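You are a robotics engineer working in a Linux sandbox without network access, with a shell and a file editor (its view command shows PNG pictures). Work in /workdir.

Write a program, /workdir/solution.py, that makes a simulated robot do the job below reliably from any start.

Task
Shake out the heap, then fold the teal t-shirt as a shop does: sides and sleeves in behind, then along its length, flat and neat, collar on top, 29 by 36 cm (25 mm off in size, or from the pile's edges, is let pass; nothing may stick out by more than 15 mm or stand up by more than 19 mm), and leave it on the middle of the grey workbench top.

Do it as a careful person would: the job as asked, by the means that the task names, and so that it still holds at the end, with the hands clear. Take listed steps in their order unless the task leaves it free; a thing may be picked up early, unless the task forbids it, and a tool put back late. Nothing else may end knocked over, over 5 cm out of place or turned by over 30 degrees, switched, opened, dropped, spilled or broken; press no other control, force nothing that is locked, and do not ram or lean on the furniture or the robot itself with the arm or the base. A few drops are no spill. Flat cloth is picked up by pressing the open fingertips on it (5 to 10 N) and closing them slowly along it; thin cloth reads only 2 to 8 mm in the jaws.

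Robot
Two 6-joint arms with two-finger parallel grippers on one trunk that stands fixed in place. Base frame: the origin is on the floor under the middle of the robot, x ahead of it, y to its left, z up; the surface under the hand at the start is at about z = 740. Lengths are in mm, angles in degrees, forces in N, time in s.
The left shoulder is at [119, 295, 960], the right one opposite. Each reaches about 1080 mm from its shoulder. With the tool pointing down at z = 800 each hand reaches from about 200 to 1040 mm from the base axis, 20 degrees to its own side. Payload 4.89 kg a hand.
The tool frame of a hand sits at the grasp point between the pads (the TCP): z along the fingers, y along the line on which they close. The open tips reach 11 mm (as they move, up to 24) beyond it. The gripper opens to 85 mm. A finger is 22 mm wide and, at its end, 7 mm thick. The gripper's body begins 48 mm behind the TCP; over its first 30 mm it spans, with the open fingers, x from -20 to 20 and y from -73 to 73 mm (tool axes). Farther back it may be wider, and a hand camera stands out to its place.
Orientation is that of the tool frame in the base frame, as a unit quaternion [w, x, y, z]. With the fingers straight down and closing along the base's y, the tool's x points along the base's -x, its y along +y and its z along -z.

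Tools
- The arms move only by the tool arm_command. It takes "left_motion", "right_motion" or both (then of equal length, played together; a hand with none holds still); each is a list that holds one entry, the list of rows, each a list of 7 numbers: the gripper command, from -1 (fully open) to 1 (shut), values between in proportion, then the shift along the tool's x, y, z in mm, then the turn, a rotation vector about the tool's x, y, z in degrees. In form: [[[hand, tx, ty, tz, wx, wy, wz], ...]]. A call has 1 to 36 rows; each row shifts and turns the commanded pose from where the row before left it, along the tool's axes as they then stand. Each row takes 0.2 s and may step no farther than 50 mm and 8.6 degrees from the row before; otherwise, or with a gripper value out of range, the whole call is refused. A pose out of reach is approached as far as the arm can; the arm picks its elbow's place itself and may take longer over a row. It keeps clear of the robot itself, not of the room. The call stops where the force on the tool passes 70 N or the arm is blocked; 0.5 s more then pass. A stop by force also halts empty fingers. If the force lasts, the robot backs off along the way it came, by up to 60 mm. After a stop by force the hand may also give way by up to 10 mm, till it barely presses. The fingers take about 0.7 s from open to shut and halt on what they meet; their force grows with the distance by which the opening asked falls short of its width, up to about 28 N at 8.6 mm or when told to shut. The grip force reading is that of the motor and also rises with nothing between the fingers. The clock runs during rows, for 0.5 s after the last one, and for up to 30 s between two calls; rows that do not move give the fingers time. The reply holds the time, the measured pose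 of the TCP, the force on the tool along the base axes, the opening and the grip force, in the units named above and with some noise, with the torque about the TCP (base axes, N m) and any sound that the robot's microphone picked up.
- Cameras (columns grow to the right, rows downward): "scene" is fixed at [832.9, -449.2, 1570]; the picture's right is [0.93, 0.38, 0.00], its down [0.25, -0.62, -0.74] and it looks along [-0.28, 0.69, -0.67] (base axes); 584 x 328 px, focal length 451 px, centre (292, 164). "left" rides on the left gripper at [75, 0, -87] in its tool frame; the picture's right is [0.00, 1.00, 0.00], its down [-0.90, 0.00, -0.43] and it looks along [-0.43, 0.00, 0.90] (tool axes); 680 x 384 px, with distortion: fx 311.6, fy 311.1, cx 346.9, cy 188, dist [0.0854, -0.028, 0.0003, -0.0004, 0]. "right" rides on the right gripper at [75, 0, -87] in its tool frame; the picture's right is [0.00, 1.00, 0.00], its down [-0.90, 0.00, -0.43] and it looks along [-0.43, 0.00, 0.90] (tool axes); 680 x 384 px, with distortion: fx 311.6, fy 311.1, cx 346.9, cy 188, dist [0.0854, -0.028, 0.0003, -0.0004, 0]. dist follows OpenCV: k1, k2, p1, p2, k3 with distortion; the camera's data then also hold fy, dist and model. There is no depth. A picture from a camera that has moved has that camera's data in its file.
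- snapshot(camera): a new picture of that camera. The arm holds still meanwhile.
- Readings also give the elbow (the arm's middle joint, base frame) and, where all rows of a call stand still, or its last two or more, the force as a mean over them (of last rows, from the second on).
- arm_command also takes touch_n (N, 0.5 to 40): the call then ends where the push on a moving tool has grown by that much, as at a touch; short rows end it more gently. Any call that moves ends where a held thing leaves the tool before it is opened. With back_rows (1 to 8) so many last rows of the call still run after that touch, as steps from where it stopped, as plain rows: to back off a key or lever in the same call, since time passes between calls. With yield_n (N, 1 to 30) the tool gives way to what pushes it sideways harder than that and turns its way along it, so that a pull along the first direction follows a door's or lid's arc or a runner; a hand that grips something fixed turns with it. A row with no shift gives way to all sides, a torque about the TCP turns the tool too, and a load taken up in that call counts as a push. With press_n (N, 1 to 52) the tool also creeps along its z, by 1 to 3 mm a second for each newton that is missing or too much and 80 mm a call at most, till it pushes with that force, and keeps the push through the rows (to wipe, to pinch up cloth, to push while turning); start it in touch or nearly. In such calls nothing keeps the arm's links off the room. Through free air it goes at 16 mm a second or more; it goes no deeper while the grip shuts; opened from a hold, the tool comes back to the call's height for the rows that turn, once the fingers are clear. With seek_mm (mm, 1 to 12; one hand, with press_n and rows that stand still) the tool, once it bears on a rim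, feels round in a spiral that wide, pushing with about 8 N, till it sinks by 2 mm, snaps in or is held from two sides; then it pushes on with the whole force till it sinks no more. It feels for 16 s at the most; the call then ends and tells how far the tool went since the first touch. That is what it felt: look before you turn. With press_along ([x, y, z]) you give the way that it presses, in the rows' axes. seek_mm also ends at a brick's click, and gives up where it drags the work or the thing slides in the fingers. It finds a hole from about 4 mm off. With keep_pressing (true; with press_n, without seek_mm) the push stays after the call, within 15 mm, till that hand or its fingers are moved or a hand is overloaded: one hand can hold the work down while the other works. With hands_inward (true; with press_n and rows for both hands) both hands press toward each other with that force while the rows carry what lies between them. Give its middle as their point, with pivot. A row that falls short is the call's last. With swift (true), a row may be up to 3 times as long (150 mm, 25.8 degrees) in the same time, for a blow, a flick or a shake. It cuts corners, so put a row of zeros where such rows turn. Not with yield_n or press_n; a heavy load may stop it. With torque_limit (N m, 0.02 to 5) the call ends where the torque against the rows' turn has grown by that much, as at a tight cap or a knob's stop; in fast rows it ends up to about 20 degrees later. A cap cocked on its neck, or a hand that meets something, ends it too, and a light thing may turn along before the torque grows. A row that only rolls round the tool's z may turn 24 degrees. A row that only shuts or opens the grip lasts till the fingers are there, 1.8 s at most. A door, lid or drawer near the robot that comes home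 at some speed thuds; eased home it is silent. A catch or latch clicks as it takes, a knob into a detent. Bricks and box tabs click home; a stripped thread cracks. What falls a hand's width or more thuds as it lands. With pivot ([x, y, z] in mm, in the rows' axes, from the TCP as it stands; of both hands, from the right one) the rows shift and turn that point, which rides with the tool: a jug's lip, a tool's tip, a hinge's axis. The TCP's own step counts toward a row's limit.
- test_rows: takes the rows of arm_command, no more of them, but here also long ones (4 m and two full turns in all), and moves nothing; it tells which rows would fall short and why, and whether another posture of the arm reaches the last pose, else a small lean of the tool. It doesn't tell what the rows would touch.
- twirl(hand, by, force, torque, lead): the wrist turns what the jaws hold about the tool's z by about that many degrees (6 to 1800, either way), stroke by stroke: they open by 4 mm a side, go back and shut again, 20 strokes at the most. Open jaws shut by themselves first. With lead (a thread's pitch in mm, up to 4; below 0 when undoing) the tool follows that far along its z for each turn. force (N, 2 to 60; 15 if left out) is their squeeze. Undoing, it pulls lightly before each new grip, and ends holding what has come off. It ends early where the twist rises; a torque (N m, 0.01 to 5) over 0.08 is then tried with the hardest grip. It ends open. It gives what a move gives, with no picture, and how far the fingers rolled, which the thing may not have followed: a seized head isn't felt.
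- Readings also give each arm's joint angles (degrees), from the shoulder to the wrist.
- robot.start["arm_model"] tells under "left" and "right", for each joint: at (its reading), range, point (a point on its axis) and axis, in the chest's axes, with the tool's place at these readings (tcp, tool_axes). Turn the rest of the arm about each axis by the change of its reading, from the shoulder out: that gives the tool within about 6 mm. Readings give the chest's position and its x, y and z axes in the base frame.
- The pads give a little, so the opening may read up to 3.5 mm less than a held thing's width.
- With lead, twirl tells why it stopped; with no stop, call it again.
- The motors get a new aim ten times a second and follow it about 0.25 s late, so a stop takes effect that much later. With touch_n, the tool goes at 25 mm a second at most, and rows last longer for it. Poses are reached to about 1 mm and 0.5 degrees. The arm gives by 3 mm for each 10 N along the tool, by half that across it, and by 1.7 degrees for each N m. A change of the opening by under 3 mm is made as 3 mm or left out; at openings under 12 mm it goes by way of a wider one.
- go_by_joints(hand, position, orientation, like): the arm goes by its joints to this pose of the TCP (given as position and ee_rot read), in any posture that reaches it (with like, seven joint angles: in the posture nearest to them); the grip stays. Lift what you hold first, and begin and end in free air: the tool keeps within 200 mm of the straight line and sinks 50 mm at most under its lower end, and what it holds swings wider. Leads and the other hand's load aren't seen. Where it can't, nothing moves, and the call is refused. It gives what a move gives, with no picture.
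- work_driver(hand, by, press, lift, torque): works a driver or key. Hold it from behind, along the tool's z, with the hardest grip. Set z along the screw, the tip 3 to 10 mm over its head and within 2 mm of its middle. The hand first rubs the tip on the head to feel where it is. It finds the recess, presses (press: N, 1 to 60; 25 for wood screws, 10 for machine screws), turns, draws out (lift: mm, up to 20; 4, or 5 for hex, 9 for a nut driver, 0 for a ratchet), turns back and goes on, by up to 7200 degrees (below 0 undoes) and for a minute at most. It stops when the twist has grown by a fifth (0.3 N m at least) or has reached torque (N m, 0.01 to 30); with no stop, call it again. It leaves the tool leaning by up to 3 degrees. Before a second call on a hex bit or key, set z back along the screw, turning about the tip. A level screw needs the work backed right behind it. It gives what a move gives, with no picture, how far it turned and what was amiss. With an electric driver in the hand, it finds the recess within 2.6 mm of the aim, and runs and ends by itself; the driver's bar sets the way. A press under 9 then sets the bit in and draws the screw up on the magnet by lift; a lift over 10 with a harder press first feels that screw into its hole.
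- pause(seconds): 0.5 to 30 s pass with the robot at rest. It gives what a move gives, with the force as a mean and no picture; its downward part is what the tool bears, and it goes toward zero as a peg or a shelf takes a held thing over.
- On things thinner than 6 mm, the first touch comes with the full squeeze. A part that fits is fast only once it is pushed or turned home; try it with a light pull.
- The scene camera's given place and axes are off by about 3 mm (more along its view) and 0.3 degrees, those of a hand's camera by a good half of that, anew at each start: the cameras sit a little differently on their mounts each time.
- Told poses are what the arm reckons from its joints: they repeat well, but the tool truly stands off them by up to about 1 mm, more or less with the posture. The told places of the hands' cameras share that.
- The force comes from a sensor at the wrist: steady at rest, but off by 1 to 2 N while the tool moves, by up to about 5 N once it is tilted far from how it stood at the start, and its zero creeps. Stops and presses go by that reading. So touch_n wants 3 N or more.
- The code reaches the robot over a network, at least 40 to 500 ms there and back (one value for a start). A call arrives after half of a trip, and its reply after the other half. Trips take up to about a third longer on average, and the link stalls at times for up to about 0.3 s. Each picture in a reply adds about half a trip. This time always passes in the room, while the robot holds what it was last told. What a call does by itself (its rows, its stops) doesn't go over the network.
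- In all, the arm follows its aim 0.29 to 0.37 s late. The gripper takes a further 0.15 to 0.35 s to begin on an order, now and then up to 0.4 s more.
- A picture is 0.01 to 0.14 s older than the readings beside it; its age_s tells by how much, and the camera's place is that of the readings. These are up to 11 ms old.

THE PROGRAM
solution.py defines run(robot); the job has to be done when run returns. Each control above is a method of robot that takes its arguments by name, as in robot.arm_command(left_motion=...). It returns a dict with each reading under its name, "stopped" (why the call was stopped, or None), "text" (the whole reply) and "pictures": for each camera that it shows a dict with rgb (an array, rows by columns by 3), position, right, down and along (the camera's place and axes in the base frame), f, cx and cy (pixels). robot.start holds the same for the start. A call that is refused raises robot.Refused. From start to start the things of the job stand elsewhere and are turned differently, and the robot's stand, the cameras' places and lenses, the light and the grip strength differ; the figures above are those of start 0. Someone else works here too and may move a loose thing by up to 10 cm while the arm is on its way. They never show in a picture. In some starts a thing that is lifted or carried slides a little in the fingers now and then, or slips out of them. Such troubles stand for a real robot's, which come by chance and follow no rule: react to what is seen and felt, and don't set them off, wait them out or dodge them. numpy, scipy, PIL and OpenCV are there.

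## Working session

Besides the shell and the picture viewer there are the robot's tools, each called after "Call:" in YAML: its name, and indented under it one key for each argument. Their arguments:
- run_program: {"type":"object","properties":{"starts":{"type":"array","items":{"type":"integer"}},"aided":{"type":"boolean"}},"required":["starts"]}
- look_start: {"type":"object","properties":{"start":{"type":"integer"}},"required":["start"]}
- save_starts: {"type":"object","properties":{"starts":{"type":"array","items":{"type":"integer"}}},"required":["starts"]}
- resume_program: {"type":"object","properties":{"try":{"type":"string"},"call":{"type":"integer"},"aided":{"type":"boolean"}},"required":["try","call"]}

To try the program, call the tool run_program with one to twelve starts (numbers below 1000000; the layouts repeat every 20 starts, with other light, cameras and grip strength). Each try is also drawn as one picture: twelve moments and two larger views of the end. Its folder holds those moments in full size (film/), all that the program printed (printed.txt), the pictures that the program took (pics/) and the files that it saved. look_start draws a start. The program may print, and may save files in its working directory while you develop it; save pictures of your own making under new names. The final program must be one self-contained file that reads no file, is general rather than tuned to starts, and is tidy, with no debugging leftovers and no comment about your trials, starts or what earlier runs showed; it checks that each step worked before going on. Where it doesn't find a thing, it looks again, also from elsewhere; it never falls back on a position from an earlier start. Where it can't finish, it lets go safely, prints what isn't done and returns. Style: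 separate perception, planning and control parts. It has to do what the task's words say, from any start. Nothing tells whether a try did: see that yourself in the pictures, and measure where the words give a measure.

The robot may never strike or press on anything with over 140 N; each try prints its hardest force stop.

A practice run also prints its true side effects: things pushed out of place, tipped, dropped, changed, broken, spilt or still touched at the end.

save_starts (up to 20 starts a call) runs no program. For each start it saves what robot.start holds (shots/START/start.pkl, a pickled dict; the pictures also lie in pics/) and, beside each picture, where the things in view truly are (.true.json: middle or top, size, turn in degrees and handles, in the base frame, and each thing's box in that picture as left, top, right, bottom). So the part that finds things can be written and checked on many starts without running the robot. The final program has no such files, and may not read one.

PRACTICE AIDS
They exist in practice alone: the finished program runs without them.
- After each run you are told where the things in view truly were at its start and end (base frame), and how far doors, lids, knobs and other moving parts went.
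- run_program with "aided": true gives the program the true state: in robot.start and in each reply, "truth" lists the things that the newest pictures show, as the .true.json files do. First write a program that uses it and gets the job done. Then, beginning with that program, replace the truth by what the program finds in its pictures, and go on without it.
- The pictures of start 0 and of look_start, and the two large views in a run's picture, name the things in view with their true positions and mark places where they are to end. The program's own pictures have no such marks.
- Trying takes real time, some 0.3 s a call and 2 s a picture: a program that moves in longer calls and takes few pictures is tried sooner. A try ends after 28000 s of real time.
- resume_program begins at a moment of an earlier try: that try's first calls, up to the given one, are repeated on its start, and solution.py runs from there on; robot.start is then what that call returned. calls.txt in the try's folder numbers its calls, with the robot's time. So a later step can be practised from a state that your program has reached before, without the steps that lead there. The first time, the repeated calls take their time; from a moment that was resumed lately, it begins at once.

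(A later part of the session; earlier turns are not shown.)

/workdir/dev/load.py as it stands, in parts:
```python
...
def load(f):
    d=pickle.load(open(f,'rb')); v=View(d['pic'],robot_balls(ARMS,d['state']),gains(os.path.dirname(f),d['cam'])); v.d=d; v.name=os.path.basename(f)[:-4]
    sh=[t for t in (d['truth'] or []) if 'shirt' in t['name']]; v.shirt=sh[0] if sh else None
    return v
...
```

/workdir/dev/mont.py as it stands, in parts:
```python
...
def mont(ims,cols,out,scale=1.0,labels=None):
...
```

```bash
cd /workdir/dev; python fitshow.py /tmp/a.png 5 0.95 '011_start20:+' '011_start13:+' '011_start14:+' '011_start16:+' | cut -c1-200; for k in 20 13 14 16; do echo == $k; grep -v "^  #\|^    " ../runs/011_start$k/log.txt | cut -c1-200; done
```

```text
011_20 s020 sh 0.55 sc 250/236 ang 96 pr 0 hem 0.2/0.0 side 1.0/0.0 cuff 0.0/0.0 shou 0.3/0.0 neck 0.8/0.0 flat [] folded None hold None top 775.0 t 0.2
011_20 s032 sh 0.82 sc 1454/723 ang 280 pr 2262 hem 1.0/0.9 side 1.0/0.9 cuff 0.0/0.0 shou 0.5/0.9 neck 1.0/1.0 flat [] folded None hold (1, True) top 780.0 t 0.5
011_20 s044 sh 0.76 sc 1616/862 ang 270 pr 4844 hem 1.0/0.6 side 1.0/0.0 cuff 1.0/0.0 shou 1.0/0.2 neck 1.0/1.0 flat [-1] folded 1 hold (-1, True) top 769.0 t 0.4
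011_20 s056 sh 0.58 sc 933/626 ang 276 pr 2975 hem 1.0/0.3 side 0.9/0.0 cuff 0.0/0.0 shou 0.1/0.0 neck 0.9/0.8 flat [] folded None hold (-1, np.False_) top 770.0 t 0.2
011_20 s070 sh 0.35 sc 606/545 ang 35 pr 4081 hem 0.0/0.0 side 0.0/0.3 cuff 0.0/0.5 shou 0.0/0.9 neck 0.0/0.1 flat [] folded None hold None top 787.0 t 0.2
011_13 s021 sh 0.36 sc 434/414 ang 224 pr 0 hem 0.9/0.6 side 0.9/0.1 cuff 0.6/0.0 shou 0.0/0.0 neck 0.0/0.0 flat [] folded None hold None top 791.0 t 0.2
011_13 s032 sh 0.83 sc 1311/99 ang 280 pr 2850 hem 0.9/0.9 side 0.7/0.8 cuff 0.4/0.0 shou 0.8/0.6 neck 1.0/1.0 flat [] folded None hold (1, True) top 772.0 t 0.5
011_13 s046 sh 0.60 sc 788/643 ang 273 pr 1425 hem 0.6/0.5 side 0.7/0.0 cuff 0.0/0.0 shou 0.1/0.2 neck 0.8/1.0 flat [] folded None hold None top 779.0 t 0.2
011_13 s060 sh 0.38 sc 716/675 ang 56 pr 2488 hem 0.0/0.0 side 0.3/0.0 cuff 0.6/0.0 shou 0.9/0.0 neck 0.9/0.0 flat [] folded None hold None top 796.0 t 0.2
011_14 s020 sh 0.47 sc 561/457 ang 239 pr 0 hem 0.6/0.9 side 0.8/0.0 cuff 0.0/0.0 shou 0.3/0.0 neck 0.0/0.0 flat [] folded None hold None top 787.0 t 0.2
011_14 s032 sh 0.79 sc 1181/645 ang 277 pr 5100 hem 0.8/1.0 side 0.0/1.0 cuff 0.0/0.0 shou 0.3/0.6 neck 1.0/1.0 flat [] folded None hold (1, True) top 780.0 t 0.3
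011_14 s043 sh 0.71 sc 1515/805 ang 275 pr 3206 hem 1.0/0.3 side 0.9/0.0 cuff 1.0/0.0 shou 1.0/0.2 neck 1.0/1.0 flat [-1] folded None hold (-1, True) top 769.0 t 0.3
011_14 s055 sh 0.80 sc 1486/699 ang 269 pr 5075 hem 0.7/1.0 side 0.0/1.0 cuff 0.0/0.4 shou 0.3/0.8 neck 1.0/1.0 flat [1] folded -1 hold (1, True) top 762.0 t 0.4
011_14 s066 sh 0.57 sc 971/590 ang 273 pr 4950 hem 1.0/0.3 side 1.0/0.0 cuff 0.0/0.0 shou 0.2/0.0 neck 1.0/0.7 flat [] folded None hold (-1, np.False_) top 770.0 t 0.2
011_14 s082 sh 0.32 sc 653/617 ang 271 pr 3031 hem 0.0/0.0 side 0.1/0.0 cuff 0.0/0.0 shou 0.5/0.2 neck 1.0/1.0 flat [] folded None hold None top 783.0 t 0.1
011_16 s020 sh 0.46 sc 429/228 ang 237 pr 0 hem 0.4/0.9 side 0.7/0.1 cuff 0.0/0.0 shou 0.1/0.0 neck 0.0/0.0 flat [] folded None hold None top 780.0 t 0.2
011_16 s032 sh 0.75 sc 1395/445 ang 179 pr 0 hem 1.0/1.0 side 1.0/1.0 cuff 0.6/0.8 shou 0.0/0.0 neck 0.0/0.0 flat [] folded None hold (-1, False) top 770.0 t 0.3
011_16 s044 sh 0.81 sc 1223/721 ang 286 pr 5562 hem 1.0/0.6 side 1.0/0.0 cuff 0.1/0.0 shou 0.5/0.8 neck 1.0/1.0 flat [-1] folded None hold (-1, True) top 785.0 t 0.3
011_16 s056 sh 0.75 sc 1499/798 ang 272 pr 4806 hem 0.7/1.0 side 0.0/1.0 cuff 0.0/0.8 shou 0.2/1.0 neck 1.0/1.0 flat [1] folded -1 hold (1, True) top 762.0 t 0.3
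011_16 s067 sh 0.56 sc 873/660 ang 270 pr 4700 hem 1.0/0.3 side 1.0/0.0 cuff 0.0/0.0 shou 0.3/0.0 neck 1.0/0.0 flat [] folded None hold (-1, True) top 767.0 t 0.3
011_16 s082 sh 0.33 sc 642/510 ang 36 pr 5125 hem 0.0/0.0 side 0.0/0.2 cuff 0.0/0.7 shou 0.0/0.9 neck 0.0/0.5 flat [] folded None hold None top 785.0 t 0.2
== 20
bench [ 240. 1050. -347.  869.] 42.5
ROUND 0
pinch scheme 1 {'left': [517.0, 356.0, 762.0, -0.0, 0.0, 128.0]}
hang length 662.7250357200732 z 975.8749642799268
pinch scheme 0 {'right': [535.0, 204.0, 762.0, -0.0, 0.0, 114.0]}
taut 705.3
lay near from 920 to 360
LOOK share 0.55 score 241 rival 235 angle 96 print 0 hem 0.2/0.0 side 1.0/0.0 cuff 0.0/0.0 shoulder 0.2/0.0 neck 0.8/0.0
ROUND 1
TIPS
pinch scheme 1 {'left': [646.0, 513.0, 762.0, 0.0, -0.0, -7.0], 'right': [358.0, 94.0, 762.0, 0.0, 0.0, 82.0]}
taut 596.7
lay near from 919.6041556069085 to 360
LOOK share 0.82 score 1455 rival 729 angle 280 print 2262 hem 1.0/0.9 side 1.0/0.9 cuff 0.0/0.0 shoulder 0.5/0.9 neck 1.0/1.0
ROUND 2
HOLD 1 True {'left': [150.0, 24.0], 'right': [124.0, 593.0]} face up True over 94 494 True
pinch scheme 0 {'left': [406.0, 700.0, 762.0, -0.0, 0.0, 101.0], 'right': [534.0, 145.0, 762.0, -0.0, 0.0, 110.0]}
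regrip ['left', 'right']
taut 655.6
lay near from 929.8160664867225 to 440
LOOK share 0.76 score 1615 rival 858 angle 270 print 4850 hem 1.0/0.6 side 1.0/0.0 cuff 1.0/0.0 shoulder 1.0/0.2 neck 1.0/1.0
ROUND 3
TUCK 1 {'left': [-156.0, 19.0], 'right': [-156.0, 621.0]}
pinch scheme 1 {'left': [714.0, 759.0, 762.0, 0.0, 0.0, 90.0], 'right': [717.0, 156.0, 762.0, -0.0, 0.0, 91.0]}
LOOK share 0.57 score 920 rival 651 angle 277 print 3538 hem 1.0/0.3 side 1.0/0.0 cuff 0.0/0.0 shoulder 0.1/0.0 neck 0.8/0.7
STRIP width 298 length 681 out 10 angle -90 [573. 441.] sides [18. 14.] print 3537.5
LENGTH {'z': 0, 'inset': 123, 'fs': 45} {-1: [-131.0, -0.0], 1: [129.0, -0.0]}
pinch scheme 0 {'left': [704.0, 450.0, 761.0, 0.0, -0.0, -0.0], 'right': [439.0, 446.0, 764.0, 14.0, 14.0, 45.0]}
LOOK share 0.33 score 586 rival 579 angle 35 print 5006 hem 0.0/0.0 side 0.0/0.3 cuff 0.0/0.7 shoulder 0.0/0.9 neck 0.0/0.0
PILE width 352 length 350 out 15 angle -90 [583. 304.] sides [22. 48.] print 5006.25
== 13
bench [ 441. 1245. -458.  767.] -105.0
ROUND 0
pinch scheme 0 {'left': [716.0, 258.0, 762.0, -0.0, 0.0, 125.0]}
hang length 675.2118917961789 z 962.2881082038211
pinch scheme 1 {'right': [633.0, 73.0, 762.0, 0.0, 0.0, 77.0]}
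taut 682.3000000000001
lay near from 1001.3788329572826 to 500.76863926908436
LOOK share 0.36 score 434 rival 416 angle 224 print 0 hem 0.9/0.6 side 0.9/0.1 cuff 0.6/0.0 shoulder 0.0/0.0 neck 0.0/0.0
ROUND 1
TIPS
pinch scheme 0 {'left': [764.0, 373.0, 762.0, 0.0, -0.0, -13.0], 'right': [487.0, 13.0, 762.0, 0.0, 0.0, 60.0]}
taut 560.6999999999999
lay near from 1000.9816458546378 to 500.76863926908436
LOOK share 0.83 score 1312 rival 99 angle 280 print 2881 hem 0.9/0.9 side 0.7/0.8 cuff 0.4/0.0 shoulder 0.8/0.6 neck 1.0/1.0
ROUND 2
HOLD 1 True {'left': [150.0, 82.0], 'right': [149.0, 623.0]} face up True over 55 516 True
pinch scheme 1 {'left': [545.0, 531.0, 762.0, -0.0, 0.0, 99.0], 'right': [642.0, -1.0, 762.0, -0.0, 0.0, 99.0]}
taut 681.2
lay Z to 515.7686392690844
LOOK share 0.59 score 783 rival 651 angle 270 print 1412 hem 0.1/1.0 side 0.0/1.0 cuff 0.0/0.0 shoulder 0.0/0.1 neck 0.2/0.5
STRIP width 308 length 679 out 39 angle -94 [660. 267.] sides [88. 38.] print 1412.5
LENGTH {'z': 1, 'inset': 123, 'fs': 30} {-1: [-123.0, 10.0], 1: [137.0, 10.0]}
pinch scheme 0 {'left': [783.0, 268.0, 761.0, 0.0, -0.0, -4.0], 'right': [524.0, 288.0, 761.0, 0.0, -0.0, -4.0]}
LOOK share 0.37 score 684 rival 657 angle 57 print 2662 hem 0.0/0.0 side 0.3/0.0 cuff 0.6/0.0 shoulder 0.9/0.0 neck 0.7/0.0
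PILE width 368 length 374 out 22 angle -91 [789. 162.] sides [50. 44.] print 2662.5
== 14
bench [ 396. 1200. -296.  923.] 87.5
ROUND 0
pinch scheme 1 {'left': [669.0, 408.0, 762.0, -0.0, 0.0, 126.0]}
hang length 644.8029606701268 z 993.7970393298731
pinch scheme 0 {'right': [603.0, 251.0, 762.0, 0.0, 0.0, 89.0]}
taut 675.4
lay near from 930.0540887493773 to 455.6190376877523
LOOK share 0.47 score 561 rival 456 angle 239 print 0 hem 0.6/0.9 side 0.8/0.0 cuff 0.0/0.0 shoulder 0.3/0.0 neck 0.0/0.0
ROUND 1
TIPS
pinch scheme 1 {'left': [761.0, 571.0, 762.0, 0.0, 0.0, 3.0], 'right': [487.0, 170.0, 762.0, -0.0, 0.0, 109.0]}
taut 559.3000000000001
lay near from 920.1226833338237 to 455.6190376877523
LOOK share 0.79 score 1182 rival 644 angle 277 print 5106 hem 0.8/1.0 side 0.0/1.0 cuff 0.0/0.0 shoulder 0.3/0.6 neck 1.0/1.0
ROUND 2
HOLD 1 True {'left': [148.0, 26.0], 'right': [190.0, 604.0]} face up True over 65 548 True
pinch scheme 0 {'left': [504.0, 726.0, 762.0, -0.0, 0.0, 98.0], 'right': [529.0, 147.0, 762.0, -0.0, 0.0, 98.0]}
taut 649.9
lay near from 938.2902360013122 to 455.6190376877523
LOOK share 0.71 score 1509 rival 814 angle 275 print 3219 hem 1.0/0.3 side 0.9/0.0 cuff 1.0/0.0 shoulder 1.0/0.2 neck 1.0/1.0
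ROUND 3
HOLD -1 True {'left': [-151.0, 27.0], 'right': [-148.0, 614.0]} face up True over 65 515 False
pinch scheme 1 {'left': [675.0, 766.0, 762.0, -0.0, 0.0, 95.0], 'right': [726.0, 182.0, 762.0, -0.0, 0.0, 96.0]}
taut 642.3
lay away from 305.6190376877523 to 843.6857113063257
LOOK share 0.80 score 1486 rival 698 angle 269 print 5069 hem 0.7/1.0 side 0.0/1.0 cuff 0.0/0.4 shoulder 0.3/0.8 neck 1.0/1.0
ROUND 4
TUCK -1 {'left': [129.0, 19.0], 'right': [129.0, 633.0]}
pinch scheme 0 {'left': [586.0, 747.0, 762.0, -0.0, 0.0, 90.0], 'right': [579.0, 134.0, 762.0, -0.0, 0.0, 91.0]}
LOOK share 0.56 score 1009 rival 624 angle 273 print 5219 hem 1.0/0.3 side 1.0/0.0 cuff 0.0/0.0 shoulder 0.1/0.0 neck 0.8/0.7
STRIP width 298 length 678 out 7 angle -90 [723. 429.] sides [30. 10.] print 5218.75
LENGTH {'z': 0, 'inset': 105, 'fs': 45} {-1: [-109.0, 1.0], 1: [107.0, 1.0]}
pinch scheme 1 {'left': [832.0, 440.0, 761.0, 0.0, -0.0, -0.0], 'right': [605.0, 434.0, 764.0, 30.0, 17.0, 30.0]}
LOOK share 0.32 score 599 rival 542 angle 37 print 2788 hem 0.0/0.0 side 0.0/0.4 cuff 0.0/0.4 shoulder 0.0/0.9 neck 0.0/0.4
PILE width 332 length 356 out 14 angle -86 [563. 349.] sides [46. 32.] print 2787.5
== 16
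bench [ 356. 1150. -352.  863.] 60.0
ROUND 0
pinch scheme 1 {'left': [622.0, 358.0, 762.0, -0.0, 0.0, 127.0]}
hang length 692.5125258458662 z 946.6874741541338
pinch scheme 0 {'right': [461.0, 268.0, 762.0, -0.0, 0.0, 106.0]}
taut 689.6
lay near from 948.1313425200788 to 416.0235407129169
LOOK share 0.46 score 429 rival 229 angle 237 print 0 hem 0.4/0.9 side 0.7/0.1 cuff 0.0/0.0 shoulder 0.1/0.0 neck 0.0/0.0
ROUND 1
TIPS
pinch scheme 1 {'left': [696.0, 654.0, 762.0, 0.0, 0.0, 9.0], 'right': [431.0, 106.0, 762.0, -0.0, 0.0, 93.0]}
taut 726.5
lay near from 957.7122724534939 to 416.0235407129169
LOOK share 0.75 score 1398 rival 451 angle 179 print 0 hem 1.0/1.0 side 1.0/1.0 cuff 0.6/0.8 shoulder 0.0/0.0 neck 0.0/0.0
ROUND 2
HOLD -1 False {'left': [-148.0, 22.0], 'right': [-348.0, 475.0]} face up False over 77 670 False
pinch scheme 0 {'left': [877.0, 325.0, 762.0, 0.0, -0.0, -1.0], 'right': [421.0, 131.0, 762.0, 0.0, 0.0, 75.0]}
taut 579.3000000000001
lay near from 930.7899961622259 to 416.0235407129169
LOOK share 0.81 score 1224 rival 722 angle 286 print 5569 hem 1.0/0.6 side 1.0/0.0 cuff 0.1/0.0 shoulder 0.5/0.8 neck 1.0/1.0
ROUND 3
HOLD -1 True {'left': [-147.0, 38.0], 'right': [-145.0, 621.0]} face up True over 58 512 False
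pinch scheme 1 {'left': [668.0, 792.0, 762.0, -0.0, 0.0, 106.0], 'right': [824.0, 217.0, 764.0, 2.0, 35.0, 88.0]}
taut 633.1
lay away from 266.0235407129169 to 831.807062213875
LOOK share 0.75 score 1499 rival 798 angle 272 print 4800 hem 0.7/1.0 side 0.0/1.0 cuff 0.0/0.8 shoulder 0.2/1.0 neck 1.0/1.0
ROUND 4
TUCK -1 {'left': [149.0, 20.0], 'right': [168.0, 620.0]}
pinch scheme 0 {'left': [557.0, 699.0, 762.0, -0.0, 0.0, 95.0], 'right': [560.0, 99.0, 762.0, -0.0, 0.0, 94.0]}
LOOK share 0.55 score 915 rival 688 angle 271 print 4700 hem 1.0/0.2 side 1.0/0.0 cuff 0.0/0.0 shoulder 0.3/0.0 neck 0.6/0.3
STRIP width 288 length 680 out 10 angle -89 [700. 393.] sides [16. 16.] print 4700.0
LENGTH {'z': 1, 'inset': 105, 'fs': 80} {-1: [-103.0, 1.0], 1: [103.0, 1.0]}
pinch scheme 1 {'left': [803.0, 406.0, 761.0, 0.0, 0.0, 1.0], 'right': [585.0, 401.0, 764.0, 35.0, 1.0, 1.0]}
LOOK share 0.31 score 637 rival 520 angle 37 print 4625 hem 0.0/0.0 side 0.0/0.2 cuff 0.0/0.7 shoulder 0.0/0.9 neck 0.0/0.5
PILE width 322 length 352 out 19 angle -90 [590. 318.] sides [34. 32.] print 4625.0
```

View /tmp/a.png

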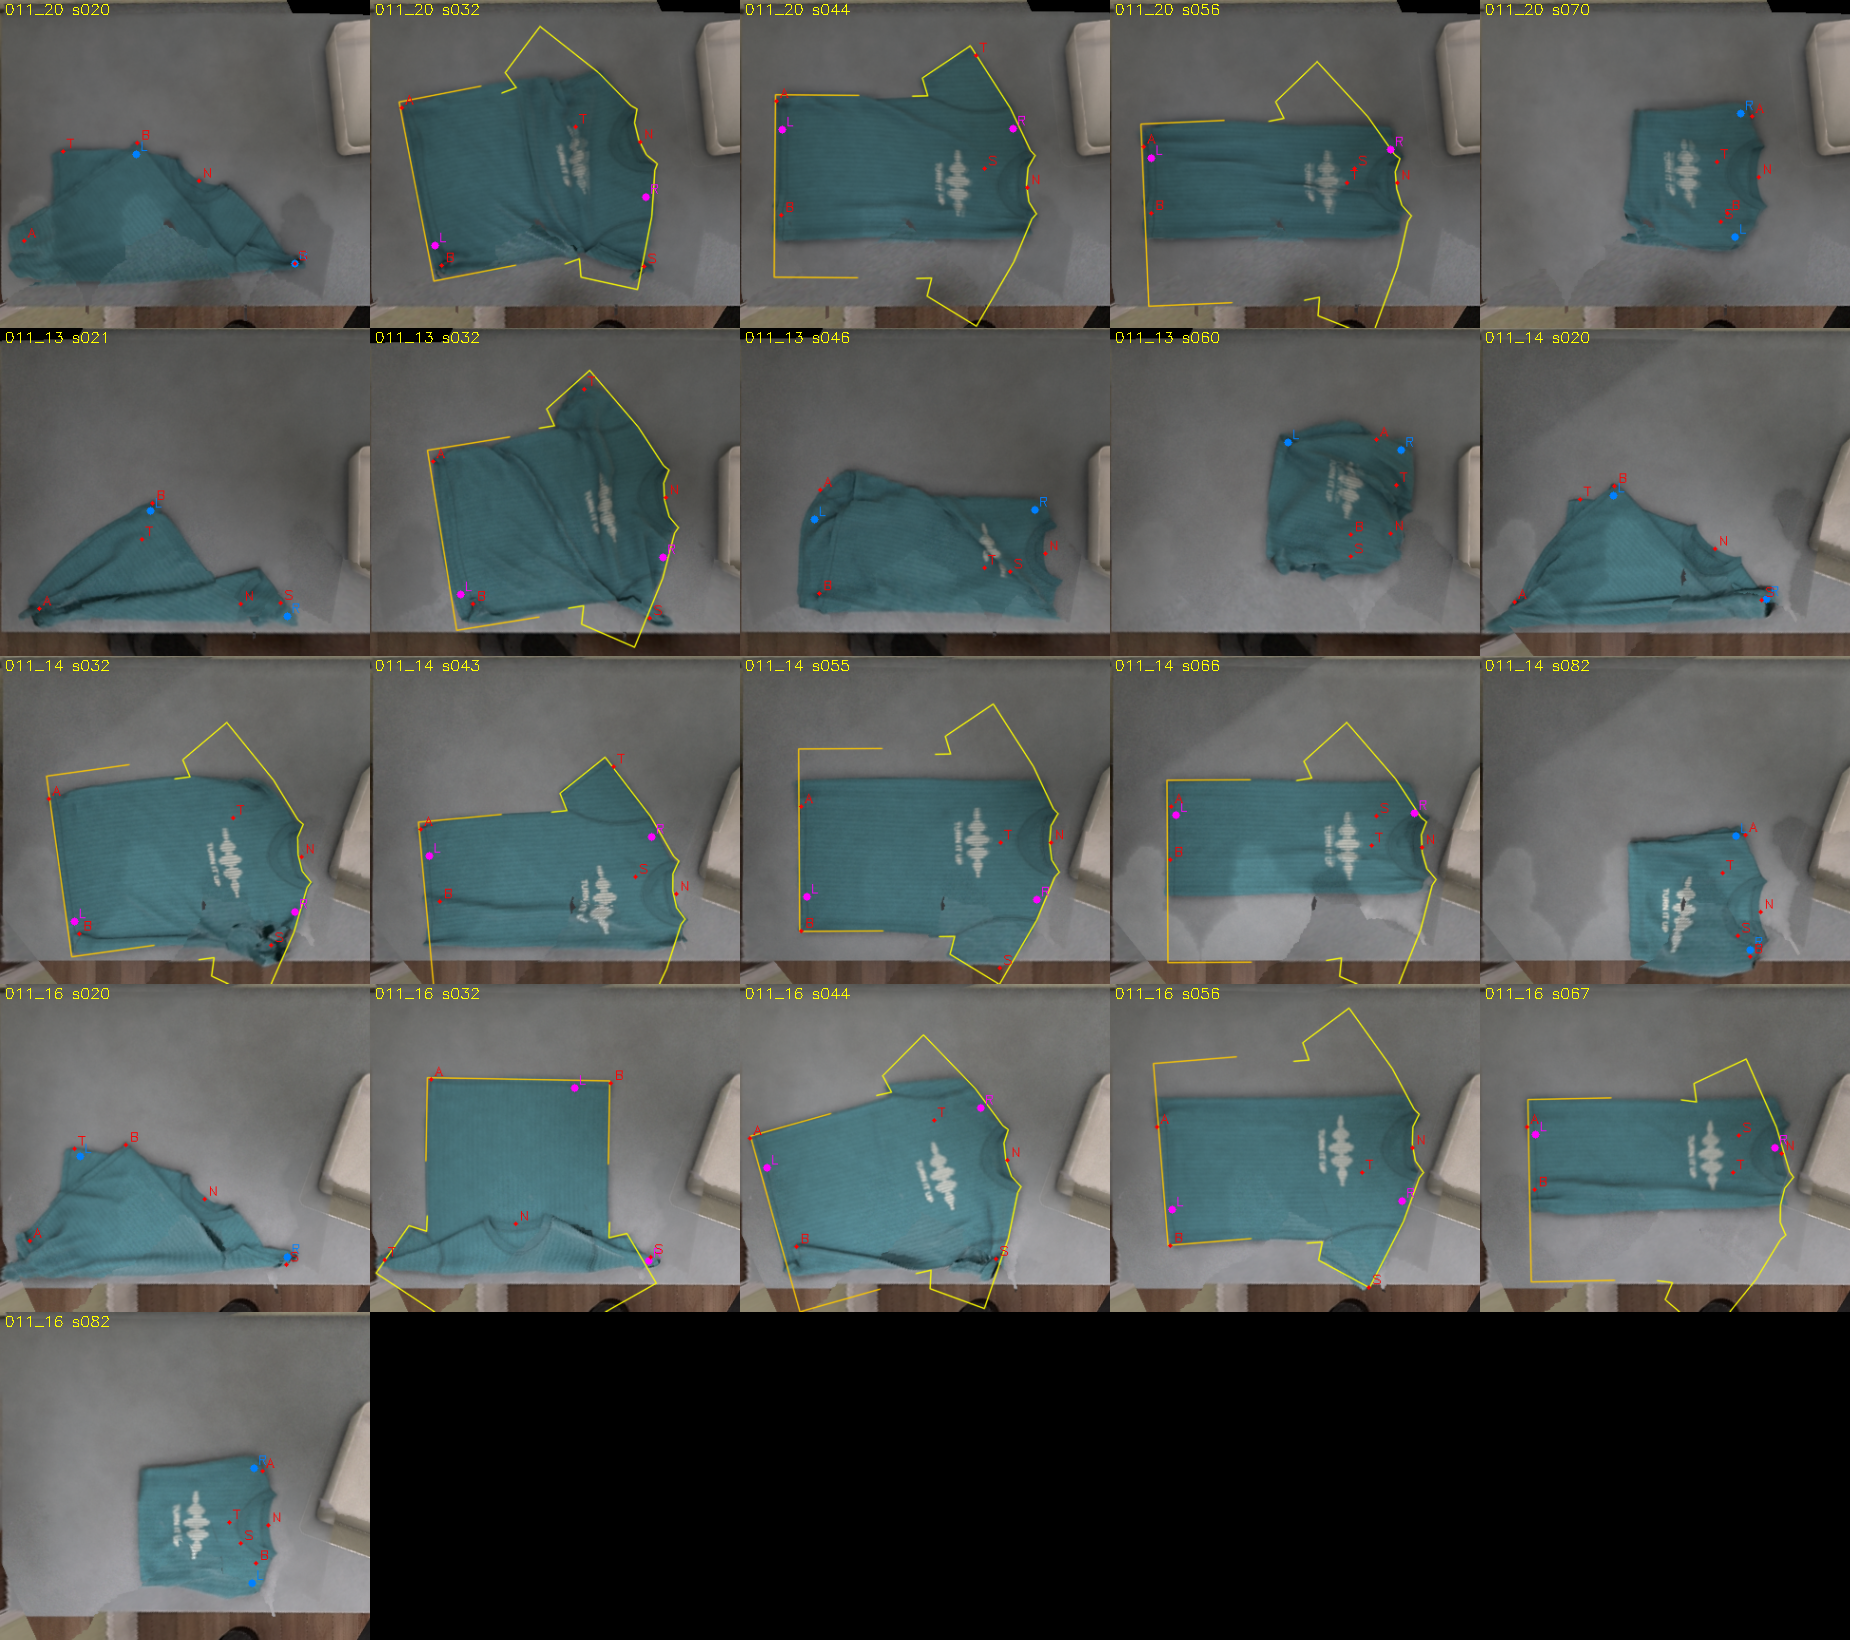

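```bash
cd /workdir/dev; for k in 20 14 16; do echo == $k; sed -n '/^STRIP/,$p' ../runs/011_start$k/log.txt | cut -c1-230; done; cat > raw.py <<'EOF'
"""raw.py out cols scale files... : raw snapshot pictures"""
import sys,pickle,os; from mont import mont
fs=sys.argv[4:]
mont([pickle.load(open(f,'rb'))['pic']['rgb'][...,::-1].copy() for f in fs],int(sys.argv[2]),sys.argv[1],float(sys.argv[3]),[f.split('/')[-2].replace('start','')+' '+os.path.basename(f)[:-4] for f in fs])
EOF
ls ../runs/011_start16/*.pkl | tail -12
```

```text
== 20
STRIP width 298 length 681 out 10 angle -90 [573. 441.] sides [18. 14.] print 3537.5
LENGTH {'z': 0, 'inset': 123, 'fs': 45} {-1: [-131.0, -0.0], 1: [129.0, -0.0]}
pinch scheme 0 {'left': [704.0, 450.0, 761.0, 0.0, -0.0, -0.0], 'right': [439.0, 446.0, 764.0, 14.0, 14.0, 45.0]}
  #59 [1514 +6] t=176.7 (+7.5, 19 rows) {'swift': True} L [703, 444, 776] F[0.1, -0.1, 0.3] w48.3 g0 R [441, 447, 776] F[0.3, -0.7, 0.9] w48.0 g0 
  #60 [1524 +9] t=178.2 (+1.5, 2 rows) {'press_n': 7} L [703, 444, 771] F[-0.3, -0.2, 0.4] w48.3 g0 R [442, 448, 771] F[0.6, -0.6, 0.8] w48.0 g0 
  #61 [1535 +11] t=179.7 (+1.5, 2 rows) {'press_n': 7} L [704, 444, 766] F[-0.3, -0.2, 3.3] w48.3 g1 R [443, 450, 768] F[-0.3, -1.1, 3.4] w48.0 g1 
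  #62 [1583 +48] t=183.9 (+4.2, 6 rows) {'press_n': 7} L [704, 444, 769] F[0.7, 0.2, 4.5] w5.1 g43 R [444, 450, 770] F[1.1, -2.3, 6.8] w3.8 g42 
    {'left': [706.0, 447.0, 799.0, 0.0, 0.0, -0.0], 'right': [440.0, 445.0, 801.0, 7.0, 7.0, 45.0]} 36
    {'left': [709.0, 411.0, 864.0, 0.0, 0.0, -0.0], 'right': [439.0, 409.0, 865.0, 0.0, 10.0, 45.0]} 48
    {'left': [711.0, 240.0, 1014.0, 0.0, 0.0, -0.0], 'right': [441.0, 242.0, 1014.0, 0.0, 0.0, 45.0]} 53
    {'left': [724.0, 69.0, 1116.0, 0.0, 0.0, -0.0], 'right': [454.0, 70.0, 1116.0, 0.0, 0.0, 45.0]} 84
    {'left': [735.0, 69.0, 1116.0, 0.0, 0.0, -0.0], 'right': [465.0, 70.0, 1116.0, 0.0, 0.0, 45.0]} 84
    {'left': [735.0, 129.0, 1074.0, 0.0, 0.0, -0.0], 'right': [465.0, 130.0, 1074.0, 0.0, 0.0, 45.0]} 71
    {'left': [736.0, 269.0, 934.0, 0.0, 0.0, -0.0], 'right': [466.0, 270.0, 934.0, 0.0, 0.0, 45.0]} 54
    {'left': [735.0, 394.0, 824.0, 0.0, 0.0, -0.0], 'right': [466.0, 392.0, 826.0, 7.0, 7.0, 45.0]} 44
    {'left': [733.0, 434.0, 794.0, 0.0, 0.0, -0.0], 'right': [467.0, 432.0, 796.0, 7.0, 7.0, 45.0]} 49
    {'left': [733.0, 454.0, 788.0, 0.0, 0.0, -0.0], 'right': [465.0, 449.0, 790.0, 14.0, 14.0, 45.0]} 43
  #63 [1641 +57] t=189.4 (+5.5, 16 rows)  L [732, 71, 1114] F[-1.1, 0.2, -0.9] w4.8 g44 R [466, 69, 1111] F[1.7, -0.3, -1.1] w3.8 g43 
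  #64 snap scene oc [[735, 66, 762], [479, 111, 789], [452, 72, 826], [629, 66, 870]] neck [579, 35, 780] open 0.11 top 1105
  #65 snap right oc [[734, 87, 762], [471, 127, 791], [456, 88, 828], [629, 80, 870]] neck [579, 55, 780] open 0.11 top 1105
  #66 [1726 +74] t=195.1 (+5.7, 15 rows)  L [733, 453, 787] F[-0.6, -0.6, 0.1] w4.8 g43 R [464, 449, 791] F[1.5, -1.0, 0.2] w3.8 g43 
  #67 snap scene oc [[746, 156, 748], [489, 221, 741], [468, 238, 745], [626, 247, 746]] neck [586, 138, 742] open 0.34 top 787
  #68 [1772 +38] t=199.2 (+4.1, 8 rows)  L [733, 452, 907] F[0.1, 0.1, -1.0] w30.1 g0 R [464, 449, 910] F[1.0, -0.1, 0.2] w30.1 g0 
  #69 [1776 +4] t=203.7 (+4.5, 17 rows) {'swift': True} L [459, 634, 1285] F[1.1, 1.1, 0.6] w44.8 g0 R [459, 226, 1286] F[-0.4, -1.5, 0.3] w45.1 g0 
  #70 snap left oc [[746, 156, 748], [489, 221, 741], [468, 238, 745], [626, 247, 745]] neck [586, 138, 742] open 0.34 top 787
  #71 snap right oc [[746, 156, 748], [489, 221, 741], [468, 238, 745], [626, 247, 745]] neck [586, 138, 742] open 0.34 top 787
  #72 snap scene oc [[746, 156, 748], [489, 221, 741], [468, 238, 745], [626, 247, 745]] neck [586, 138, 742] open 0.34 top 787
LOOK share 0.33 score 586 rival 579 angle 35 print 5006 hem 0.0/0.0 side 0.0/0.3 cuff 0.0/0.7 shoulder 0.0/0.9 neck 0.0/0.0
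PILE width 352 length 350 out 15 angle -90 [583. 304.] sides [22. 48.] print 5006.25
  #73 [1785 +3] t=209.7 (+6.0, 13 rows) {'swift': True} L [479, 532, 913] F[1.0, -0.2, 0.0] w84.8 g0 R [480, 74, 929] F[1.6, 0.0, 1.5] w85.1 g0 
  #74 snap left oc [[746, 156, 748], [489, 221, 741], [468, 238, 745], [626, 247, 745]] neck [586, 138, 742] open 0.34 top 787
  #75 snap right oc [[746, 156, 748], [489, 221, 741], [468, 238, 745], [626, 247, 745]] neck [586, 138, 742] open 0.34 top 787
== 14
STRIP width 298 length 678 out 7 angle -90 [723. 429.] sides [30. 10.] print 5218.75
LENGTH {'z': 0, 'inset': 105, 'fs': 45} {-1: [-109.0, 1.0], 1: [107.0, 1.0]}
pinch scheme 1 {'left': [832.0, 440.0, 761.0, 0.0, -0.0, -0.0], 'right': [605.0, 434.0, 764.0, 30.0, 17.0, 30.0]}
  #69 [1463 +5] t=160.9 (+4.2, 12 rows) {'swift': True} L [830, 440, 772] F[0.4, -0.1, 0.4] w47.7 g0 R [606, 437, 777] F[2.2, -2.2, 0.0] w48.5 g0 
  #70 [1471 +8] t=162.1 (+1.2, 2 rows) {'press_n': 7} L [831, 440, 767] F[0.2, 0.0, 0.8] w47.7 g0 R [609, 439, 772] F[0.8, -1.4, -1.2] w48.5 g0 
  #71 [1480 +9] t=163.3 (+1.2, 2 rows) {'press_n': 7} L [831, 440, 765] F[-1.1, -0.1, 5.8] w48.1 g1 R [612, 440, 767] F[-0.1, -2.1, 0.9] w48.5 g0 
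  #72 [1490 +10] t=164.6 (+1.3, 2 rows) {'press_n': 7} L [831, 440, 765] F[-1.9, 0.0, 7.8] w48.1 g1 R [613, 441, 767] F[-0.6, -2.3, 5.1] w48.8 g1 
  #73 [1521 +31] t=167.6 (+3.0, 6 rows) {'press_n': 7} L [831, 440, 768] F[1.1, -0.7, 5.6] w16.3 g4 R [616, 442, 769] F[1.0, -3.0, 7.5] w16.3 g2 
  #74 [1578 +58] t=173.8 (+6.2, 3 rows)  L [831, 440, 769] F[-0.7, 0.3, 3.0] w8.1 g19 R [616, 442, 769] F[1.9, -3.9, 4.1] w8.5 g4 
    {'left': [834.0, 437.0, 799.0, 0.0, 0.0, 0.0], 'right': [606.0, 429.0, 801.0, 21.0, 21.0, 30.0]} 95
    {'left': [837.0, 408.0, 864.0, 0.0, 0.0, 0.0], 'right': [602.0, 399.0, 866.0, 21.0, 21.0, 30.0]} 74
    {'left': [821.0, 261.0, 1014.0, 0.0, 0.0, 0.0], 'right': [592.0, 258.0, 1015.0, 7.0, 7.0, 30.0]} 53
    {'left': [739.0, 114.0, 1116.0, 0.0, 0.0, 0.0], 'right': [513.0, 115.0, 1116.0, 0.0, 0.0, 30.0]} 38
    {'left': [675.0, 114.0, 1116.0, 0.0, 0.0, 0.0], 'right': [449.0, 115.0, 1116.0, 0.0, 0.0, 30.0]} 39
    {'left': [675.0, 174.0, 1074.0, 0.0, 0.0, 0.0], 'right': [449.0, 175.0, 1074.0, 0.0, 0.0, 30.0]} 36
    {'left': [675.0, 314.0, 934.0, 0.0, 0.0, 0.0], 'right': [449.0, 315.0, 934.0, 0.0, 0.0, 30.0]} 33
    {'left': [673.0, 439.0, 824.0, 0.0, 0.0, 0.0], 'right': [448.0, 437.0, 825.0, 7.0, 7.0, 30.0]} 47
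    {'left': [671.0, 479.0, 794.0, 0.0, 0.0, 0.0], 'right': [446.0, 474.0, 796.0, 14.0, 14.0, 30.0]} 41
    {'left': [671.0, 499.0, 788.0, 0.0, 0.0, 0.0], 'right': [444.0, 491.0, 790.0, 21.0, 21.0, 30.0]} 35
  #75 [1663 +79] t=183.2 (+9.4, 17 rows)  L [673, 114, 1115] F[-1.9, -0.2, -0.1] w7.8 g18 R [449, 114, 1113] F[3.1, -0.6, -1.9] w4.1 g21 
  #76 snap scene oc [[712, 125, 780], [431, 110, 767], [472, 93, 812], [632, 107, 861]] neck [522, 78, 781] open 0.10 top 1113
  #77 snap right oc [[714, 119, 780], [430, 100, 768], [473, 87, 813], [630, 104, 862]] neck [521, 71, 781] open 0.10 top 1113
  #78 [1745 +76] t=187.4 (+4.2, 15 rows)  L [673, 501, 790] F[-0.8, -0.5, 0.2] w7.8 g18 R [443, 491, 791] F[1.8, -1.7, -0.4] w4.1 g21 
  #79 snap scene oc [[731, 225, 748], [409, 213, 747], [465, 244, 746], [630, 286, 746]] neck [528, 185, 742] open 0.34 top 787
  #80 [1784 +36] t=190.5 (+3.1, 8 rows)  L [673, 501, 909] F[0.1, 0.2, 0.0] w30.3 g0 R [443, 491, 910] F[0.4, -1.8, -0.8] w30.0 g0 
  #81 [1786 +3] t=193.3 (+2.8, 10 rows) {'swift': True} L [615, 685, 1287] F[-0.7, -1.3, 0.2] w45.5 g0 R [616, 249, 1282] F[1.7, -1.4, -1.5] w45.1 g0 
  #82 snap left oc [[731, 225, 748], [409, 212, 747], [466, 244, 746], [631, 286, 745]] neck [528, 185, 742] open 0.35 top 783
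  #83 snap right oc [[731, 225, 748], [409, 212, 747], [466, 244, 746], [631, 286, 745]] neck [528, 185, 742] open 0.35 top 783
  #84 snap scene oc [[731, 225, 748], [409, 212, 747], [466, 244, 746], [631, 286, 745]] neck [528, 185, 742] open 0.35 top 783
LOOK share 0.32 score 599 rival 542 angle 37 print 2788 hem 0.0/0.0 side 0.0/0.4 cuff 0.0/0.4 shoulder 0.0/0.9 neck 0.0/0.4
PILE width 332 length 356 out 14 angle -86 [563. 349.] sides [46. 32.] print 2787.5
  #85 [1792 +3] t=197.7 (+4.4, 13 rows) {'swift': True} L [462, 578, 912] F[-0.4, 0.2, -1.5] w85.1 g0 R [459, 120, 929] F[1.0, -1.8, -0.5] w85.1 g0 
  #86 snap left oc [[731, 225, 748], [409, 212, 747], [466, 244, 746], [631, 286, 745]] neck [528, 185, 742] open 0.35 top 783
  #87 snap right oc [[731, 225, 748], [409, 212, 747], [466, 244, 746], [631, 286, 745]] neck [528, 185, 742] open 0.35 top 783
== 16
STRIP width 288 length 680 out 10 angle -89 [700. 393.] sides [16. 16.] print 4700.0
LENGTH {'z': 1, 'inset': 105, 'fs': 80} {-1: [-103.0, 1.0], 1: [103.0, 1.0]}
pinch scheme 1 {'left': [803.0, 406.0, 761.0, 0.0, 0.0, 1.0], 'right': [585.0, 401.0, 764.0, 35.0, 1.0, 1.0]}
  #70 [1588 +6] t=164.4 (+3.8, 12 rows) {'swift': True} L [803, 406, 773] F[0.1, 0.5, 0.5] w48.3 g0 R [588, 401, 776] F[0.4, -0.2, 0.9] w48.3 g0 
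  #71 [1597 +9] t=165.5 (+1.1, 2 rows) {'press_n': 7} L [803, 406, 767] F[-0.1, 0.2, 1.1] w48.3 g0 R [591, 401, 772] F[0.3, -0.3, 1.0] w48.3 g0 
  #72 [1606 +8] t=166.7 (+1.2, 2 rows) {'press_n': 7} L [803, 406, 765] F[-0.2, 0.2, 3.0] w48.3 g0 R [594, 401, 768] F[-1.2, -0.7, 3.5] w48.3 g1 
  #73 [1643 +38] t=169.8 (+3.1, 6 rows) {'press_n': 7} L [804, 406, 768] F[-0.1, 0.3, 4.7] w14.8 g3 R [596, 401, 770] F[-1.0, -0.4, 6.8] w14.1 g4 
  #74 [1773 +130] t=175.9 (+6.1, 3 rows)  L [804, 405, 769] F[-0.4, -0.7, 2.9] w6.5 g23 R [596, 401, 770] F[-0.4, -1.3, 4.3] w6.5 g10 
    {'left': [805.0, 403.0, 799.0, 0.0, 0.0, 1.0], 'right': [590.0, 392.0, 800.0, 14.0, 14.0, 1.0]} 78
    {'left': [809.0, 374.0, 864.0, 0.0, 0.0, 1.0], 'right': [587.0, 364.0, 865.0, 14.0, 14.0, 1.0]} 84
    {'left': [801.0, 233.0, 1014.0, 0.0, 0.0, 1.0], 'right': [582.0, 225.0, 1015.0, 7.0, 7.0, 1.0]} 61
    {'left': [751.0, 90.0, 1116.0, 0.0, 0.0, 1.0], 'right': [532.0, 83.0, 1117.0, 7.0, 7.0, 1.0]} 70
    {'left': [709.0, 89.0, 1116.0, 0.0, 0.0, 1.0], 'right': [490.0, 82.0, 1117.0, 7.0, 7.0, 1.0]} 71
    {'left': [707.0, 149.0, 1074.0, 0.0, 0.0, 1.0], 'right': [488.0, 142.0, 1075.0, 7.0, 7.0, 1.0]} 67
    {'left': [704.0, 289.0, 934.0, 0.0, 0.0, 1.0], 'right': [485.0, 282.0, 935.0, 7.0, 7.0, 1.0]} 59
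    {'left': [700.0, 414.0, 824.0, 0.0, 0.0, 1.0], 'right': [485.0, 407.0, 825.0, 7.0, 7.0, 1.0]} 53
    {'left': [697.0, 454.0, 794.0, 0.0, 0.0, 1.0], 'right': [483.0, 444.0, 795.0, 14.0, 14.0, 1.0]} 64
    {'left': [697.0, 474.0, 788.0, 0.0, 0.0, 1.0], 'right': [482.0, 464.0, 789.0, 14.0, 14.0, 1.0]} 64
  #75 [1877 +100] t=184.3 (+8.4, 18 rows)  L [709, 89, 1114] F[0.0, 0.5, -0.8] w6.1 g23 R [492, 82, 1115] F[0.6, -0.9, -0.2] w4.9 g29 
  #76 snap scene oc [[734, 120, 768], [499, 100, 787], [546, 101, 834], [610, 98, 865]] neck [599, 89, 777] open 0.09 top 1112
  #77 snap right oc [[731, 114, 767], [499, 102, 786], [548, 96, 834], [610, 92, 865]] neck [600, 87, 777] open 0.10 top 1112
  #78 [1915 +34] t=187.4 (+3.1, 11 rows) {'swift': True} L [696, 474, 788] F[-0.4, -0.3, 0.3] w6.1 g22 R [482, 464, 790] F[-0.1, -1.4, 1.1] w5.3 g29 
  #79 snap scene oc [[732, 173, 759], [489, 191, 750], [543, 230, 746], [597, 260, 746]] neck [591, 157, 742] open 0.31 top 786
  #80 [1940 +23] t=190.5 (+3.1, 8 rows)  L [696, 474, 908] F[-0.3, 0.4, -0.4] w30.0 g0 R [484, 464, 909] F[-0.2, -1.1, -0.6] w30.0 g0 
  #81 [1943 +2] t=193.2 (+2.7, 10 rows) {'swift': True} L [576, 642, 1286] F[0.0, 0.8, -0.7] w45.2 g0 R [575, 224, 1285] F[-0.2, 0.0, -0.3] w44.8 g0 
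  #82 snap left oc [[732, 173, 758], [489, 191, 749], [543, 229, 746], [597, 259, 746]] neck [591, 157, 742] open 0.33 top 785
  #83 snap right oc [[732, 173, 758], [489, 191, 749], [543, 229, 746], [597, 259, 746]] neck [591, 157, 742] open 0.33 top 785
  #84 snap scene oc [[732, 173, 758], [489, 191, 749], [543, 229, 746], [597, 259, 746]] neck [591, 157, 742] open 0.33 top 785
LOOK share 0.31 score 637 rival 520 angle 37 print 4625 hem 0.0/0.0 side 0.0/0.2 cuff 0.0/0.7 shoulder 0.0/0.9 neck 0.0/0.5
PILE width 322 length 352 out 19 angle -90 [590. 318.] sides [34. 32.] print 4625.0
  #85 [1949 +3] t=197.2 (+4.0, 13 rows) {'swift': True} L [487, 548, 912] F[-1.4, 0.7, 1.7] w85.1 g0 R [488, 90, 929] F[0.1, -0.3, 0.5] w85.1 g0 
  #86 snap left oc [[732, 173, 758], [489, 191, 749], [543, 229, 746], [597, 259, 746]] neck [591, 157, 742] open 0.33 top 785
  #87 snap right oc [[732, 173, 758], [489, 191, 749], [543, 229, 746], [597, 259, 746]] neck [591, 157, 742] open 0.33 top 785
../runs/011_start16/s063_scene.pkl
../runs/011_start16/s067_left.pkl
../runs/011_start16/s068_right.pkl
../runs/011_start16/s069_scene.pkl
../runs/011_start16/s076_scene.pkl
../runs/011_start16/s077_right.pkl
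../runs/011_start16/s079_scene.pkl
../runs/011_start16/s082_left.pkl
../runs/011_start16/s083_right.pkl
../runs/011_start16/s084_scene.pkl
../runs/011_start16/s086_left.pkl
../runs/011_start16/s087_right.pkl
```

```bash
cd /workdir/dev; R=../runs/011_start; python raw.py /tmp/a.png 3 0.95 ${R}20/s064* ${R}14/s076* ${R}16/s076* ${R}20/s065* ${R}14/s077* ${R}16/s077* ${R}20/s074* ${R}14/s086* ${R}16/s086* ${R}20/s075* ${R}14/s087* ${R}16/s087*
```

```text
(no output)
```

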